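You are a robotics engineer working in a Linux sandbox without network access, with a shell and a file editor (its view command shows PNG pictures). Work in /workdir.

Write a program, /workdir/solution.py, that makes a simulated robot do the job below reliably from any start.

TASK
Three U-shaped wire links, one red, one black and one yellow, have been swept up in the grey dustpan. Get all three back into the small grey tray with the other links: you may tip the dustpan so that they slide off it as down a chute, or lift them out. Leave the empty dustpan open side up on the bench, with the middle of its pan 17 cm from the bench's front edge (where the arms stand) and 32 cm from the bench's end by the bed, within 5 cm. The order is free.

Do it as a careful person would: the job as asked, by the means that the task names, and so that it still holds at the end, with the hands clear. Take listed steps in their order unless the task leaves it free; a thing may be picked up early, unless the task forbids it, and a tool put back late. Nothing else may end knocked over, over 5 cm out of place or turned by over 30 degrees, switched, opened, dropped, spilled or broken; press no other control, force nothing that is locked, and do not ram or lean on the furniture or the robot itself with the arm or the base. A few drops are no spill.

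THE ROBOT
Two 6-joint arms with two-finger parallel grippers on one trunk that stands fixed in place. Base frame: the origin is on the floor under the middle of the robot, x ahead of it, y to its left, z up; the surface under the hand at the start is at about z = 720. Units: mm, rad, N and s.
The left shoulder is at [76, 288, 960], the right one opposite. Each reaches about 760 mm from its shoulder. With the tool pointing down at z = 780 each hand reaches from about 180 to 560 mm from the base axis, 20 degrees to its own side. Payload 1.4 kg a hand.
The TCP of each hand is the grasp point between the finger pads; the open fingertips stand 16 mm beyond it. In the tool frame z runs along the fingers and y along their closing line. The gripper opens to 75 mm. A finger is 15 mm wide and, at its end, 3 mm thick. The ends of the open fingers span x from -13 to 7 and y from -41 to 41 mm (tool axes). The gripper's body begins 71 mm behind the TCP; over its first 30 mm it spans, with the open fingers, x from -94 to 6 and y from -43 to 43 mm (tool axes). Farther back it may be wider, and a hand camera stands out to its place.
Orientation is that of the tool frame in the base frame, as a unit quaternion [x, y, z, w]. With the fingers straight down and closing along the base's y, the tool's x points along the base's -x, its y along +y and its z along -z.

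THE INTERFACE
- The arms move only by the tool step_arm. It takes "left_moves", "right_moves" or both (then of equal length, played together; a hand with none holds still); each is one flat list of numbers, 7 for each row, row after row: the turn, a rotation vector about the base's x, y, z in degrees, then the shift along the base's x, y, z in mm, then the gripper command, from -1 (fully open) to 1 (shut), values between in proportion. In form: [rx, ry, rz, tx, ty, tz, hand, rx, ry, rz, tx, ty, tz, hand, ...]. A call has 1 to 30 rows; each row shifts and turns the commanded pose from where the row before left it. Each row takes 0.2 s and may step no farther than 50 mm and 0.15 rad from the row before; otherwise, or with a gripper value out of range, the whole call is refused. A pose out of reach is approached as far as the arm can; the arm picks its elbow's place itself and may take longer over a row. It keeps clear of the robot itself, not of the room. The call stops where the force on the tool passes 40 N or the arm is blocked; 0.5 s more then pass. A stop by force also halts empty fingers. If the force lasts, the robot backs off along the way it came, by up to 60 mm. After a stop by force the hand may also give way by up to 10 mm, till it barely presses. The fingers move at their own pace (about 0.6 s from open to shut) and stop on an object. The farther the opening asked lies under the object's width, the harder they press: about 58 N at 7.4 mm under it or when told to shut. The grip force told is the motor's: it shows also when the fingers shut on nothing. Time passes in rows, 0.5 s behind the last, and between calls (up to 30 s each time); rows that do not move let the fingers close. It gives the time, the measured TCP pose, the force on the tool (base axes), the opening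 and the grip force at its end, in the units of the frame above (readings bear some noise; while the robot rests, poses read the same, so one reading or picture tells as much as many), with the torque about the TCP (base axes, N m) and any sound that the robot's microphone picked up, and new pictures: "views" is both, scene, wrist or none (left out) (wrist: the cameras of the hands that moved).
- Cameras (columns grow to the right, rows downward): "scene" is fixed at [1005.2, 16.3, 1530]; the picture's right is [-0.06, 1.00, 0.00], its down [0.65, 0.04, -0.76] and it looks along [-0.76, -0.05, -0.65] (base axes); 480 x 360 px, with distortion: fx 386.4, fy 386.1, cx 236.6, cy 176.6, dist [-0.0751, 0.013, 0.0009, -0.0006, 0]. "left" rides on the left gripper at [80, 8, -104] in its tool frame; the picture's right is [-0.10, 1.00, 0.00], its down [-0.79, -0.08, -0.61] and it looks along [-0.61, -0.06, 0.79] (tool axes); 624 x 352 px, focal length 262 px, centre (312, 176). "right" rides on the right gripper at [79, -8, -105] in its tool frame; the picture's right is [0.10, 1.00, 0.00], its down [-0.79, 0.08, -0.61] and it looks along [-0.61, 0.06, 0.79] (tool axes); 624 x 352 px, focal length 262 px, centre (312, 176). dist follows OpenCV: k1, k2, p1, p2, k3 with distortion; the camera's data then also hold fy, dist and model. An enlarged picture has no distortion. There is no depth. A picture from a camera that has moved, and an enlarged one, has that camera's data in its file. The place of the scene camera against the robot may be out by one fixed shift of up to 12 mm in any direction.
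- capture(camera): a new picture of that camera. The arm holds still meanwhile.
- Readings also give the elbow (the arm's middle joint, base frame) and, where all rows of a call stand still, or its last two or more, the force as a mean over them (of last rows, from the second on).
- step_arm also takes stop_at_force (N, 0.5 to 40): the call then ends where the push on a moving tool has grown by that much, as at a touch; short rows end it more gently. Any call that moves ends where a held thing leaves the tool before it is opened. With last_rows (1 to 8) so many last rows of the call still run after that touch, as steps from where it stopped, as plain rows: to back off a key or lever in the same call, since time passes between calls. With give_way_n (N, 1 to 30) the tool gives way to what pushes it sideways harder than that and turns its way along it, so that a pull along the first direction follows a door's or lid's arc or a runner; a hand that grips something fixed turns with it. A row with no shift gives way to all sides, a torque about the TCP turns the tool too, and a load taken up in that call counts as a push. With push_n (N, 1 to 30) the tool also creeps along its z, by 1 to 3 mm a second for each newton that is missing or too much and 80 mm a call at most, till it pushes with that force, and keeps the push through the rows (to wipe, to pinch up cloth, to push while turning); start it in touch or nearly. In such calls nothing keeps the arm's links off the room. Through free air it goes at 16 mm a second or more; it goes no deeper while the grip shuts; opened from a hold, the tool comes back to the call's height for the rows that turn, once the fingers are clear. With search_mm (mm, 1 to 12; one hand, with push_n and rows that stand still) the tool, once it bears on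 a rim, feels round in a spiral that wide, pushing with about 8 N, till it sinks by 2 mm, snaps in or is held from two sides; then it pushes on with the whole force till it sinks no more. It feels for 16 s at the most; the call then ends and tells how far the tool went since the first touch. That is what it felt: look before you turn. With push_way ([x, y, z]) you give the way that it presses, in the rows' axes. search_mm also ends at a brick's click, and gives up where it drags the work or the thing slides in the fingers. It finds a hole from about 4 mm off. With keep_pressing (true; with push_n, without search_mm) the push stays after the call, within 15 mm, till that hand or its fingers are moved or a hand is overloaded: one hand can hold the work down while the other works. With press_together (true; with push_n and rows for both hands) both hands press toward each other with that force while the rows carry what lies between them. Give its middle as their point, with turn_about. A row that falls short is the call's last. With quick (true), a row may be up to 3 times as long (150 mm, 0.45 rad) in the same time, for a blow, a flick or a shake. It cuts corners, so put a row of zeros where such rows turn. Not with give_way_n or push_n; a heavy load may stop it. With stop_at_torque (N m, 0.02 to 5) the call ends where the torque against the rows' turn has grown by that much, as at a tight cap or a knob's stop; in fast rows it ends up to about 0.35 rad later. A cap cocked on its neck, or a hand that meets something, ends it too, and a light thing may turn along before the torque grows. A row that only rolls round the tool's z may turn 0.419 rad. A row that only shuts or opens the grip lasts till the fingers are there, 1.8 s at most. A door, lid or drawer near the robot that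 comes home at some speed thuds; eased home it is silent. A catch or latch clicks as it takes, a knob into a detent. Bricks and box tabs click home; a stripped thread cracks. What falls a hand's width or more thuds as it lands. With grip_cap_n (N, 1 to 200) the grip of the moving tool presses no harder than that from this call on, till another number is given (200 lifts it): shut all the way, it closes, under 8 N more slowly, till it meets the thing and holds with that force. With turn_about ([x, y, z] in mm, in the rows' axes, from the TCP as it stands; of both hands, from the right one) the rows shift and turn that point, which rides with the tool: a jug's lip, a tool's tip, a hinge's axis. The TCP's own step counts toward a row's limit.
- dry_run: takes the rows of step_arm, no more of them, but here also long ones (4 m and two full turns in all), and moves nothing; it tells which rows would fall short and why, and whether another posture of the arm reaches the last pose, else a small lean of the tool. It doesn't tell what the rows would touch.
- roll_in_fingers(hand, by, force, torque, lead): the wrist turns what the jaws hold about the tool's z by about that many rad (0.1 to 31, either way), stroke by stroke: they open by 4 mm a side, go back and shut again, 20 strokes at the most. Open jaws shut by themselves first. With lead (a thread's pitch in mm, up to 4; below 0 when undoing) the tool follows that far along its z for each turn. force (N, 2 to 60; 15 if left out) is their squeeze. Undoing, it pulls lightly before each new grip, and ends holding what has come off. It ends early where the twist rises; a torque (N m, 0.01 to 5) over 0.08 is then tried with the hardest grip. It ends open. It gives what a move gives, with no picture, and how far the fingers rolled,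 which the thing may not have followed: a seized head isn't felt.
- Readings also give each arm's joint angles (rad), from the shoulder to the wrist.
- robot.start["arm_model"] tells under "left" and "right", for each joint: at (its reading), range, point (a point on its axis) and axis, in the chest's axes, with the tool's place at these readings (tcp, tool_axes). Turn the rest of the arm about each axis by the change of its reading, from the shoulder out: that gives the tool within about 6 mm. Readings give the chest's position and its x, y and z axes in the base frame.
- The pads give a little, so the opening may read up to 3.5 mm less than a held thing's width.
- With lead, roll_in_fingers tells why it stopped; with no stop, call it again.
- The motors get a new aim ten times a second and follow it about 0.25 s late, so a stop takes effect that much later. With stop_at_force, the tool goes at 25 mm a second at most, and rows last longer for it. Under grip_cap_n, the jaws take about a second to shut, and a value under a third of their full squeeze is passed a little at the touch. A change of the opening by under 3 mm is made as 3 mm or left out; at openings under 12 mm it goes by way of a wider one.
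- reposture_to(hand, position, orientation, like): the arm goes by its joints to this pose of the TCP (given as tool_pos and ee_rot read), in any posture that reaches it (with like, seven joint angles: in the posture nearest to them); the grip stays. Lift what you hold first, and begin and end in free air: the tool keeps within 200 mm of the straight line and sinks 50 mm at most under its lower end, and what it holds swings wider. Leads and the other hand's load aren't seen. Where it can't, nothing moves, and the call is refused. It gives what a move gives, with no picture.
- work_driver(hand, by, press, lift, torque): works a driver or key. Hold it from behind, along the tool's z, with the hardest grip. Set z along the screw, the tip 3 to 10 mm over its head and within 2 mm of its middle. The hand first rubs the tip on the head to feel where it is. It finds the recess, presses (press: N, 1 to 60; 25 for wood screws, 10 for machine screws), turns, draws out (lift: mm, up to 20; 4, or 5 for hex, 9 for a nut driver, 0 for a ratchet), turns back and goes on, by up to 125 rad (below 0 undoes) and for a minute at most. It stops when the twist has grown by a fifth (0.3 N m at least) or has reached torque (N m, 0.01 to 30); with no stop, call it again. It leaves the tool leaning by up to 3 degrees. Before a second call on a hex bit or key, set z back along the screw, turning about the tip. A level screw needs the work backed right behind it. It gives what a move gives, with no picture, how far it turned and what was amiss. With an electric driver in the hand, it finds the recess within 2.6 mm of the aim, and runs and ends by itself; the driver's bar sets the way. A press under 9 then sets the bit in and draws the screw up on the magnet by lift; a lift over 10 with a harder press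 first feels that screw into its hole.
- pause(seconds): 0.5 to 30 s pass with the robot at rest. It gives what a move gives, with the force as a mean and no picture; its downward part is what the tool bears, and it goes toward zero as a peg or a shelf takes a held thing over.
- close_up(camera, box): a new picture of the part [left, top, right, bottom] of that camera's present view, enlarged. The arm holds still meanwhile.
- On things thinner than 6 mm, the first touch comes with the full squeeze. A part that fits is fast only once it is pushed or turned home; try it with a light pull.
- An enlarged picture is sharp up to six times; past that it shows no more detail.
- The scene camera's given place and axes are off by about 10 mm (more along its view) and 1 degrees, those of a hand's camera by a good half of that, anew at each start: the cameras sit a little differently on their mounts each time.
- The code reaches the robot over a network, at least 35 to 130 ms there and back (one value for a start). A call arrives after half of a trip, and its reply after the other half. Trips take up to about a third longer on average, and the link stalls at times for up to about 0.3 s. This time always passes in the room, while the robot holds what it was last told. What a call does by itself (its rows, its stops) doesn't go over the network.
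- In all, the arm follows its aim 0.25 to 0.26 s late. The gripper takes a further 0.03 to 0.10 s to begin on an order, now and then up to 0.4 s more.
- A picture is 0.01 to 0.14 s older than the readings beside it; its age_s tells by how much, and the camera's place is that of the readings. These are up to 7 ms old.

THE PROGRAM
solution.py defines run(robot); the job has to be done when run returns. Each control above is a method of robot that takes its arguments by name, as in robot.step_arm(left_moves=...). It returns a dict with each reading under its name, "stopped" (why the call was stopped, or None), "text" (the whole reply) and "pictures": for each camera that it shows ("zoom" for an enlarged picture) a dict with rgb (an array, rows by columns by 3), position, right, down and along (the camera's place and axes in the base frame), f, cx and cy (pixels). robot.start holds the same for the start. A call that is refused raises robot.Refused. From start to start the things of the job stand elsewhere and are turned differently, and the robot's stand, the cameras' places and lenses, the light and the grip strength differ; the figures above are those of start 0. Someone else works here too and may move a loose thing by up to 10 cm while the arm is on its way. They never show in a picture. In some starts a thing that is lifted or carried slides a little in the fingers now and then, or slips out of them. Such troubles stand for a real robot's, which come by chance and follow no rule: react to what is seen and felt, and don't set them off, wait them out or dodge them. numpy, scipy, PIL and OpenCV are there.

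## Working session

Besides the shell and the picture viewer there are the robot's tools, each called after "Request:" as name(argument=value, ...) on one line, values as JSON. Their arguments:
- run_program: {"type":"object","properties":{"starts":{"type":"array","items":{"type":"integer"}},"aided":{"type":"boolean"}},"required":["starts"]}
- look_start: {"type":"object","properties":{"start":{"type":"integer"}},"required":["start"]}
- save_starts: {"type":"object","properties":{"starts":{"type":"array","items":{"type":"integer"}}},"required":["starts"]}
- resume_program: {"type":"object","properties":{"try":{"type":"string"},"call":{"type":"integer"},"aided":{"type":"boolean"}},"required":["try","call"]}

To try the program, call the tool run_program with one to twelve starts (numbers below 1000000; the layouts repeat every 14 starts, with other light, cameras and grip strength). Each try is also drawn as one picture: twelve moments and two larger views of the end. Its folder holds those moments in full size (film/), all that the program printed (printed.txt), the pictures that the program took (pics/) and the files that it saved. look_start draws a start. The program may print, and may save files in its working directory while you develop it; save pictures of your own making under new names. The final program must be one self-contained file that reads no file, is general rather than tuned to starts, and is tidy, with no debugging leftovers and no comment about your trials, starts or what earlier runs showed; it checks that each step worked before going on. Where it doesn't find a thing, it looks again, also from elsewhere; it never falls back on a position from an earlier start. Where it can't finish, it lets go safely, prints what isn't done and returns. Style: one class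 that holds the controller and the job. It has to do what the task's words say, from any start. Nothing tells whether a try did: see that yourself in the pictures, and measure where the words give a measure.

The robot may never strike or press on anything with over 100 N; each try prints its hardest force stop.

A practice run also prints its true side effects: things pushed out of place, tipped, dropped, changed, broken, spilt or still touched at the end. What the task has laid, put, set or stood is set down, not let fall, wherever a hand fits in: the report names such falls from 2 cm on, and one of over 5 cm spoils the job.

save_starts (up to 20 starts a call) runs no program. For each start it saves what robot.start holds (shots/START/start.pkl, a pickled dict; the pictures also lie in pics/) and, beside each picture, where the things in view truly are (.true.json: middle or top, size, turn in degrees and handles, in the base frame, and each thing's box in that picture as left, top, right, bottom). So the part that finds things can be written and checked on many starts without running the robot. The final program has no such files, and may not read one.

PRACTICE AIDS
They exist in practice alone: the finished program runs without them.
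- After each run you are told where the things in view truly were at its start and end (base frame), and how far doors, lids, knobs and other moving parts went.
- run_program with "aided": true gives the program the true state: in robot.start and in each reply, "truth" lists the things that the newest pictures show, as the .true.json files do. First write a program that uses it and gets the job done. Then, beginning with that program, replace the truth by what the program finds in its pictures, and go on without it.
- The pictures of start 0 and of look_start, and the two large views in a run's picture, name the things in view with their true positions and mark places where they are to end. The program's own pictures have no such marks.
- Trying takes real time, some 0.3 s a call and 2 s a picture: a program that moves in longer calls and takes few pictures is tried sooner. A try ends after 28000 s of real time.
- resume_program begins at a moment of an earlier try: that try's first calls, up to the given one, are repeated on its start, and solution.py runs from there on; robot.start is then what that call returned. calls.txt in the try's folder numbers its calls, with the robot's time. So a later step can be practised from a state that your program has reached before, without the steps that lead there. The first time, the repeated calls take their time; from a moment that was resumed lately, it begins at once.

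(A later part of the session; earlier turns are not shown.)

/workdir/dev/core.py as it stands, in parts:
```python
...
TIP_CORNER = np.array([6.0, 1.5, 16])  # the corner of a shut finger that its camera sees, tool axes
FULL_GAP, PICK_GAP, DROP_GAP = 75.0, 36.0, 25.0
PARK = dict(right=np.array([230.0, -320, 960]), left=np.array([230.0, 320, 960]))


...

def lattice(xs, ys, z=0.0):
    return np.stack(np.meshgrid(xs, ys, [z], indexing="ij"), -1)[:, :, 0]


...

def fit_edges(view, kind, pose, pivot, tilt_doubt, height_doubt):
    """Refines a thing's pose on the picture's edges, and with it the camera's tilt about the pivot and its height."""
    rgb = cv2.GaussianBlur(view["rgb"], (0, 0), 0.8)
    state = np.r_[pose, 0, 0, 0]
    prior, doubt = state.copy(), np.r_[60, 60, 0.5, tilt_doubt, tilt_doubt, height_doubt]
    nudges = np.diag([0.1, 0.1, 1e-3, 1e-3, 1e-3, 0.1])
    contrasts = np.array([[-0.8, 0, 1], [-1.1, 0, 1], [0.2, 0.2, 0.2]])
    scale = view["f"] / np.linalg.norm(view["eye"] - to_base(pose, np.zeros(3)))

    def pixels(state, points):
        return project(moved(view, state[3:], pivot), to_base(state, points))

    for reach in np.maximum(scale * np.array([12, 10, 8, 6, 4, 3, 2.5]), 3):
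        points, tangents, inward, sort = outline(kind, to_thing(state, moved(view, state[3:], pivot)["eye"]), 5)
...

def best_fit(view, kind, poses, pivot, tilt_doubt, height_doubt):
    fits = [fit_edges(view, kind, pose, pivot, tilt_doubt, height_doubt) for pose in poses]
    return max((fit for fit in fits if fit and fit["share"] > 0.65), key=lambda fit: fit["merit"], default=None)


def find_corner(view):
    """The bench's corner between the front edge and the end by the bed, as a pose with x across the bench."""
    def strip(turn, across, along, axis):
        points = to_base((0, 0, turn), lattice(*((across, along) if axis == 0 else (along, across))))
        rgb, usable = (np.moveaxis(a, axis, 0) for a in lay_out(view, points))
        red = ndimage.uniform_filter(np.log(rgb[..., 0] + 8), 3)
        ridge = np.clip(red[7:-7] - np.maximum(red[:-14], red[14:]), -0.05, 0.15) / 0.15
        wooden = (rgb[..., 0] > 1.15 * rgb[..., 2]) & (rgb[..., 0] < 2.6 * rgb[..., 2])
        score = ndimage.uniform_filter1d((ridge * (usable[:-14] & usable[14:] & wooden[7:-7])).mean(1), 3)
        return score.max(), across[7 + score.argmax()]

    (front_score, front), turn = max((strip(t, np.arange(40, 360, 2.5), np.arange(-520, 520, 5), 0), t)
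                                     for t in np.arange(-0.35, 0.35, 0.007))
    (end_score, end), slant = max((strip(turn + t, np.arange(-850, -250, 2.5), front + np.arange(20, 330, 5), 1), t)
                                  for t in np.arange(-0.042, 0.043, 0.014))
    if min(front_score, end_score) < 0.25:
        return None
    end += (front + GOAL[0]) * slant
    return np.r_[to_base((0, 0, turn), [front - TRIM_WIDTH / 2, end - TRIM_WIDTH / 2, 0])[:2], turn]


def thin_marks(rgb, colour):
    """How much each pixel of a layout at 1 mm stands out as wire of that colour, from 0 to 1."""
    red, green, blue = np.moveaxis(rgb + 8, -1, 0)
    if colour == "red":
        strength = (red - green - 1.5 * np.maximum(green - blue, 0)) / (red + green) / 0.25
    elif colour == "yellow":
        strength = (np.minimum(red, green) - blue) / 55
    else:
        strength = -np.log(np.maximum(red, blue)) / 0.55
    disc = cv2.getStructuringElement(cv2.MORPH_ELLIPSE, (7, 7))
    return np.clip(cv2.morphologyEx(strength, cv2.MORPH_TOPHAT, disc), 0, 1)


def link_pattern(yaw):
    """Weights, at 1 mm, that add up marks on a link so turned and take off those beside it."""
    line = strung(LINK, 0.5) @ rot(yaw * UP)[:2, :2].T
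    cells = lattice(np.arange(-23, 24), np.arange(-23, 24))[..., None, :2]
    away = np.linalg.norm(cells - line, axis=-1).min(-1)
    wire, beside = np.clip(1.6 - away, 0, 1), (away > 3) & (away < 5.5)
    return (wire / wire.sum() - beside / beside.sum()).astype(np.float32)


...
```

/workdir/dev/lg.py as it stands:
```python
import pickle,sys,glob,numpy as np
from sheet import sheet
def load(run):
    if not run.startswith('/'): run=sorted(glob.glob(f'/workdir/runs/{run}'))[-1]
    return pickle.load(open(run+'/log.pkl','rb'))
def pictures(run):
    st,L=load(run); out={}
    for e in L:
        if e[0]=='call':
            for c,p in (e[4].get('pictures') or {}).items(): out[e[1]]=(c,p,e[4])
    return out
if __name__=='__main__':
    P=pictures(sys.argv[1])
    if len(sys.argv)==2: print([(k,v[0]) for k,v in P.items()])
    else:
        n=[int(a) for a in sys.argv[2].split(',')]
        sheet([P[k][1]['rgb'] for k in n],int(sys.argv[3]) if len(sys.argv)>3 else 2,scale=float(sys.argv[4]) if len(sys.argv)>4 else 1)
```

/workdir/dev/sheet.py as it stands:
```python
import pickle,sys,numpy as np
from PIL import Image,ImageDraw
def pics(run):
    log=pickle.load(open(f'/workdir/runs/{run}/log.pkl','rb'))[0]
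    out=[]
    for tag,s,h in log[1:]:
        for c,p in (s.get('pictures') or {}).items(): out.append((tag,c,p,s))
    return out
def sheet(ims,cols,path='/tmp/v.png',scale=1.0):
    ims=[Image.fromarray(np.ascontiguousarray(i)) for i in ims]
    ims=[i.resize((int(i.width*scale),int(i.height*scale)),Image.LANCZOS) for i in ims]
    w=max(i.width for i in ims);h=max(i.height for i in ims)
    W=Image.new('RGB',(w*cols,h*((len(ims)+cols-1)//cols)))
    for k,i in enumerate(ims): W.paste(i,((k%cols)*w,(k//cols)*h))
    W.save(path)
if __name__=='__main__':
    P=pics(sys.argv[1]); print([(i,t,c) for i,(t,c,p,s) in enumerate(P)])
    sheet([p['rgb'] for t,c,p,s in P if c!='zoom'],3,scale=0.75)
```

```bash
cd /workdir; grep -v "^ fit\|find_link.*fn) -> (.*, 0\.[0-3]" runs/007_start2/out.txt | cut -c1-200 | sed -n '136,185p'; cd dev;  python lg.py 007_start2 89,90,92,94,106,122 3 0.7
```

```text
 move(left, [312.9 -63.2 756.0]) -> None err [-0.  -0.1 -1. ] F [-0.3  0.  -2. ] gap 15.1 t 160.8 #82
   !! 83 stopped in row 7 (left hand): the held thing left the tool; the commanded pose is now the measured one []
Setback: the red link has slipped out of the left hand.
grip(left, 25.00) -> None gap 25.1 force 0.0 #84
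move(left, [297.8 -22.0 770.0]) -> None err [-0.3  0.3 -0.2] F [-0.2 -0.5 -2.4] gap 25.1 t 165.4 #85
move(left, [290.7 -12.3 815.0]) -> None err [-1.8  3.2 -2.3] F [ 1.3 -3.5 -1.9] gap 25.1 t 166.8 #86
move(left, [230.0 320.0 960.0], 0.00) -> None err [ 0.3 -0.2  1.1] F [-0.4 -0.5 -2.4] gap 25.1 t 172.4 #87
> survey() #87
 find_link(<view>, yellow, [260.0 230.7 723.5], 100, fn) -> ([259.0 174.7 3.645], 0.96) #90
 find_link(<view>, black, [260.0 230.7 723.5], 100, fn) -> ([240.0 222.7 2.112], 0.91) #90
 find_link(<view>, red, [337.1 -85.0 723.5], 165, fn) -> ([297.1 -45.0 1.196], 0.75) #90
survey() -> None {pan: [337.1 -85.0 1.581], tray: [260.0 230.7 2.101]} {yellow: [259.0 174.7 3.645], black: [240.0 222.7 2.112], red: [297.1 -45.0 1.196]} corner [154.8 -537.5 0.007] contents 678 #90 
> choose_transfer(red) #90
choose_transfer(red) -> (left, tray) #90
left hand: red link to the tray
> pick(left, red) #90
 move(left, [298.2 -42.2 828.5], 4.34) -> None err [-0.6  0.   0.1] F [-4.4  8.1  0.3] gap 36.0 t 182.1 #91
  fit pan {pose: [338.6 -84.6 1.583], change: [-0.000 0.002 -0.052], share: 1.00, merit: 144.86, spread: [1.090 0.664 0.004 0.006 0.007 0.648]}
 locate(left, pan) -> (<view>, True) shift [-5.153 -8.4 2.447] twist [ 4.1 -0.1  2.6] #92
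 find_link(<view>, red, [297.1 -45.0 723.5], 130, fn) -> ([300.1 -45.0 1.233], 0.92) #92
 move(left, [301.1 -42.2 753.5], 4.37) -> None err [-0.2  0.2  0.1] F [-0.7 -0.5  2.4] gap 36.0 t 185.2 #93
  fit pan {pose: [338.4 -83.7 1.584], change: [0.000 0.000 0.189], share: 0.97, merit: 81.99, spread: [1.368 0.284 0.004 0.009 0.011 0.950]}
 locate(left, pan) -> (<view>, True) shift [-6.386 -9.6 2.636] twist [ 4.2 -0.   2.5] #94
 find_link(<view>, red, [300.1 -45.0 723.5], 60, fn) -> ([299.1 -45.0 1.237], 0.96) #94
 move(left, [300.0 -42.2 732.5], 4.38, 15.00) -> None err [-0.6  1.1 -0.9] F [-4.6  6.   1.9] gap 36.0 t 187.6 #95
 move(left, [300.0 -42.2 718.5], 4.38) -> None err [-0.2  1.6  9.6] F [-5.6  7.4  6.2] gap 35.9 t 189.3 #96
 grip(left, 0.00, 16.00) -> None gap 15.1 force 15.0 #97
pick(left, red) -> None #97
> put(left, red, tray) #97
 move(left, [302.8 -43.2 756.0]) -> None err [ 0.7  0.1 -1.4] F [ 1.1 -1.  -1.5] gap 15.1 t 193.7 #98
   !! 99 stopped in row 30 (left hand): the held thing left the tool; the commanded pose is now the measured one []
Setback: the red link has slipped out of the left hand.
grip(left, 25.00) -> None gap 25.1 force 0.0 #100
move(left, [219.0 242.5 770.0]) -> None err [1.1 0.1 1.5] F [ 0.4 -0.5 -3.5] gap 25.1 t 203.7 #101
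move(left, [214.2 244.3 815.0]) -> None err [-0.2  0.7 -0.5] F [-0.1 -1.6 -2.4] gap 25.1 t 205.5 #102
move(left, [230.0 320.0 960.0], 0.00) -> None err [-0.7  0.7 -2.8] F [-3.1 -1.3 -2.3] gap 25.1 t 208.6 #103
> survey() #103
 find_link(<view>, yellow, [260.0 230.7 723.5], 100, fn) -> ([259.0 174.7 3.645], 0.96) #106
 find_link(<view>, black, [260.0 230.7 723.5], 100, fn) -> ([241.0 222.7 2.126], 0.85) #106
 find_link(<view>, red, [260.0 230.7 723.5], 100, fn) -> ([219.0 220.7 3.176], 0.89) #106
survey() -> None {pan: [337.2 -85.0 1.581], tray: [260.0 230.7 2.101]} {yellow: [259.0 174.7 3.645], black: [241.0 222.7 2.126], red: [219.0 220.7 3.176]} corner [154.8 -537.5 0.007] contents 831 #106
> move_pan() #106
 move(right, [338.9 -250.0 853.5], 1.58) -> None err [ 3.3  3.2 -1. ] F [-3.  -1.   0.9] gap 58.2 t 216.4 #107
  fit pan {pose: [335.5 -85.5 1.580], change: [0.014 0.009 1.867], share: 1.00, merit: 153.74, spread: [0.875 0.789 0.004 0.004 0.006 1.056]}
 locate(right, pan) -> (<view>, True) shift [-10.4 -27.9 5.647] twist [ 0.8 -2.2  1.6] #108
 move(right, [338.9 -250.0 795.5], 1.58, 15.00) -> None err [-2.5  1.4 -2.7] F [ 0.2 -0.3  1.9] gap 58.2 t 219.2 #109
  fit pan {pose: [336.8 -83.6 1.583], change: [0.004 -0.004 1.087], share: 0.98, merit: 63.56, spread: [0.802 1.105 0.004 0.012 0.005 1.004]}
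 locate(right, pan) -> (<view>, True) shift [-10.4 -29.3 6.734] twist [ 1.  -2.5  1.5] #110
 move(right, [338.9 -250.0 753.5], 1.58, 12) -> None err [-1.5 -0.6 -2.1] F [-0.1 -0.3  2.8] gap 58.2 t 222.0 #111
 grip(right, 0.00, 35.00) -> None gap 21.8 force 30.9 #112
```

View /tmp/v.png

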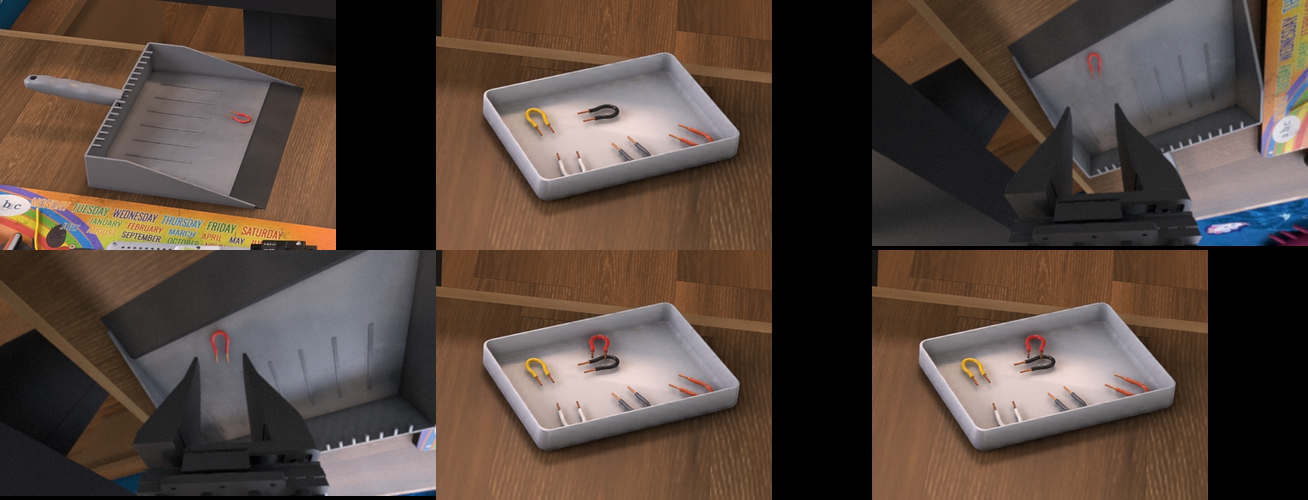

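```bash
cd /workdir; sed -n '72,96p' runs/007_start3/out.txt | cut -c1-200; grep -h "^survey" runs/007_start3/out.txt | cut -c1-220; cd dev; python lg.py 007_start3 | tail -c 150; python lg.py 007_start3 5,41,43,45,47 3 0.7
```

```text
 move(left, [360.2 -38.8 718.5], 4.70) -> None err [1.5 0.4 9.9] F [-2.3  1.2  5.3] gap 36.3 t 69.3 #34
 grip(left, 0.00, 16.00) -> None gap 15.2 force 14.5 #35
pick(left, black) -> None #35
> put(left, black, tray) #35
 move(left, [361.1 -38.4 756.0]) -> None err [-0.1  0.7 -1.7] F [ 0.3 -0.7 -1.9] gap 15.2 t 73.8 #36
 move(left, [227.3 225.4 756.0], 0.26) -> None err [1.  0.5 1.6] F [-2.6 -0.7  0.4] gap 15.2 t 79.7 #37
  fit tray None
  fit tray None
 locate(left, tray) -> (<view>, False) shift [11.6 20.5 2.374] twist [ 0.3 -0.   2.1] #38
 move(left, [228.4 225.9 737.5]) -> None err [-2.8  0.9  3.5] F [-0.4 -0.2  2.1] gap 15.2 t 82.7 #39
 move(left, [267.1 219.1 737.5], 0.26) -> None err [0.9 0.1 3.5] F [-3.3  0.2  0.5] gap 15.2 t 84.4 #40
  fit tray {pose: [265.9 225.8 0.309], change: [-0.001 -0.000 -0.501], share: 1.00, merit: 53.98, spread: [2.356 1.185 0.005 0.045 0.018 0.595]}
 locate(left, tray) -> (<view>, True) shift [12.7 13.8 1.873] twist [ 0.3 -0.1  1.8] #41
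 move(left, [227.3 225.4 737.5], 0.26) -> None err [ 0.2 -1.2  3.8] F [ 2.2  0.2 -1.4] gap 15.2 t 87.2 #42
  fit tray None
  fit tray None
 locate(left, tray) -> (<view>, False) shift [12.7 13.8 1.873] twist [ 0.3 -0.1  1.8] #43
 move(left, [267.1 219.1 737.5], 0.26) -> None err [ 0.3 -1.   2.3] F [-2.7  0.5  3.3] gap 15.2 t 90.1 #44
  fit tray {pose: [267.0 219.1 0.304], change: [-0.000 0.000 -0.055], share: 1.00, merit: 56.00, spread: [2.103 0.727 0.005 0.009 0.007 0.380]}
 locate(left, tray) -> (<view>, True) shift [12.8 13.8 1.818] twist [ 0.3 -0.   1.9] #45
 move(left, [227.3 225.4 737.5], 0.26) -> None err [ 0.4 -0.7  2. ] F [2.  1.3 0.6] gap 15.2 t 93.0 #46
  fit tray None
  fit tray None
 locate(left, tray) -> (<view>, False) shift [12.8 13.8 1.818] twist [ 0.3 -0.   1.9] #47
   !! 48 None ["left hand out of reach, approached as far as the arm can: row 3 (row 3: the arm would meet the robot's body; short by 5.0 mm and 0.0 rad)"]
survey() -> None {pan: [360.0 -44.8 1.555], tray: [266.8 221.2 0.305]} {yellow: [308.0 -61.8 1.567], black: [358.0 -41.8 1.568], red: [409.0 -62.8 1.571]} corner [175.1 -487.7 -0.007] contents 591 #5 cpu 3.9
survey() -> None {pan: [360.1 -44.8 1.556], tray: [267.1 219.1 0.305]} {yellow: [278.1 242.1 3.149], black: [359.1 -41.8 1.563], red: [409.1 -62.8 1.571]} corner [175.1 -487.7 -0.007] contents 754 #28 cpu 3.2
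'left'), (26, 'scene'), (27, 'zoom'), (28, 'zoom'), (30, 'left'), (32, 'left'), (38, 'left'), (41, 'left'), (43, 'left'), (45, 'left'), (47, 'left')]
```

View /tmp/v.png

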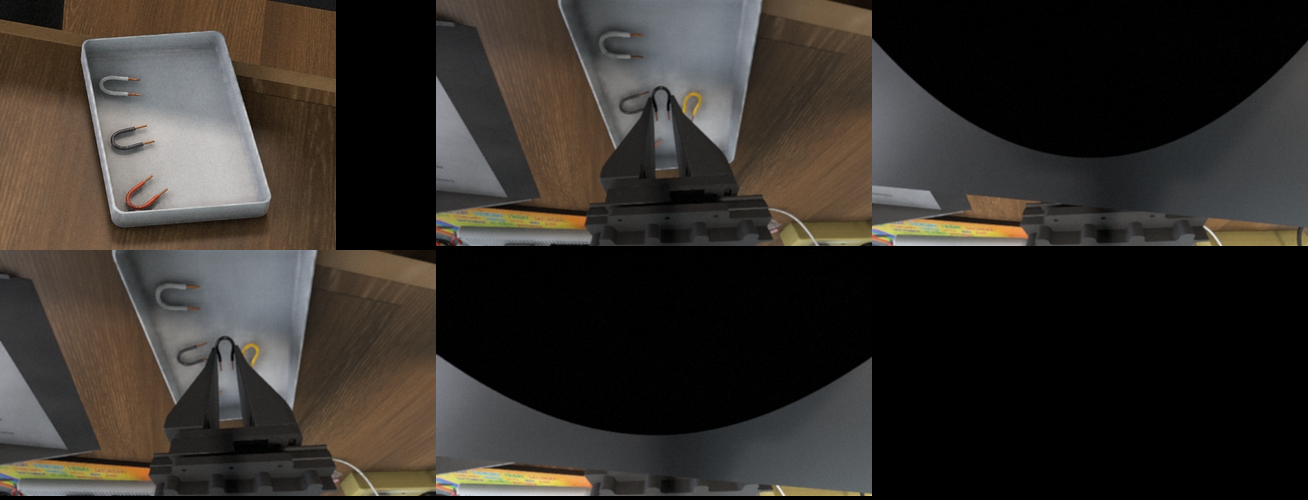

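```bash
cd /workdir/dev; cp core.py core_v1.py; python - <<'EOF'
s=open('core.py').read()
def rep(a,b,n=1):
    global s
    assert s.count(a)>=1,a
    s=s.replace(a,b) if n==0 else s.replace(a,b,n)
def between(a,b,new):
    global s
    i=s.index(a); j=s.index(b,i)
    s=s[:i]+new+s[j:]

rep('''FULL_GAP, PICK_GAP, DROP_GAP = 75.0, 36.0, 25.0
PARK = dict(right=np.array([230.0, -320, 960]), left=np.array([230.0, 320, 960]))
''','''FULL_GAP, PICK_GAP, DROP_GAP, HANDLE_GAP = 75.0, 36.0, 25.0, 58.0
# Ways to take a link across its width: opening, shift along the closing line, turn from square, and cost.
GRASPS = ([(PICK_GAP, 0, 0, 0), (29, 0, 0, 2), (23, 0, 0, 5)]
          + [grasp for s in (-1, 1) for grasp in ((PICK_GAP, 5 * s, 0, 4), (PICK_GAP, 0, 0.35 * s, 5), (46, 10 * s, 0, 7),
                                                  (42, 0, 0.6 * s, 9))])
PLATE_X = 164.0  # the robot keeps its hands ahead of this, off its own base plate
PARK = dict(right=np.array([275.0, -320, 960]), left=np.array([275.0, 320, 960]))
LOOKOUTS = (("right", [330, -200, 950]), ("left", [330, 170, 950]), ("right", [310, -370, 980]),
            ("left", [310, 360, 930]), ("right", [330, -30, 930]))
''')

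rep('''def lattice(xs''','''def plate_limit(yaws):
    """The least x for the fingertips of an upright hand, whose camera and rail stand out toward the robot."""
    return PLATE_X + np.maximum(100 * np.cos(yaws) + 14 * np.abs(np.sin(yaws)), 65)


def lattice(xs''')

rep('''def fit_edges(view, kind, pose, pivot, tilt_doubt, height_doubt):
    """Refines a thing's pose on the picture's edges, and with it the camera's tilt about the pivot and its height."""
    rgb = cv2.GaussianBlur(view["rgb"], (0, 0), 0.8)
    state = np.r_[pose, 0, 0, 0]
    prior, doubt = state.copy(), np.r_[60, 60, 0.5, tilt_doubt, tilt_doubt, height_doubt]
''','''def fit_edges(view, kind, pose, expected, pivot, doubts):
    """Refines a thing's pose on the picture's edges, and with it the camera's tilt about the pivot and its height.
    The doubts are those of the expected place and yaw, and of that tilt and height."""
    rgb = cv2.GaussianBlur(view["rgb"], (0, 0), 0.8)
    state, prior, doubt = np.r_[pose, 0, 0, 0], np.r_[expected, 0, 0, 0], np.repeat(doubts, [2, 1, 2, 1])
''')
between('def best_fit','def find_corner','''def best_fit(view, kind, poses, pivot, doubts, expected=None):
    fits = [fit_edges(view, kind, pose, pose if expected is None else expected, pivot, doubts) for pose in poses]
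    return max((fit for fit in fits if fit and fit["share"] > 0.65), key=lambda fit: fit["merit"], default=None)


''')
between('def thin_marks','def link_pattern','''def thin_marks(rgb, colour):
    """How much each pixel of a layout at 1 mm stands out as wire of that colour, from 0 to 1."""
    red, green, blue = np.moveaxis(rgb + 8, -1, 0)
    strengths = dict(red=RED_STRENGTH, yellow=(np.minimum(red, green) - blue) / 55,
                     black=-np.log(np.maximum(red, blue)) / 0.55)
    disc = cv2.getStructuringElement(cv2.MORPH_ELLIPSE, (7, 7))
    marks = {name: np.clip(cv2.morphologyEx(strength, cv2.MORPH_TOPHAT, disc), 0, 1)
             for name, strength in strengths.items()}
    return marks[colour]


''')
open('core.py','w').write(s)
EOF
sed -n '/^def thin_marks/,/^def link_pattern/p' core_v1.py
```

```text
def thin_marks(rgb, colour):
    """How much each pixel of a layout at 1 mm stands out as wire of that colour, from 0 to 1."""
    red, green, blue = np.moveaxis(rgb + 8, -1, 0)
    if colour == "red":
        strength = (red - green - 1.5 * np.maximum(green - blue, 0)) / (red + green) / 0.25
    elif colour == "yellow":
        strength = (np.minimum(red, green) - blue) / 55
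    else:
        strength = -np.log(np.maximum(red, blue)) / 0.55
    disc = cv2.getStructuringElement(cv2.MORPH_ELLIPSE, (7, 7))
    return np.clip(cv2.morphologyEx(strength, cv2.MORPH_TOPHAT, disc), 0, 1)


def link_pattern(yaw):
```

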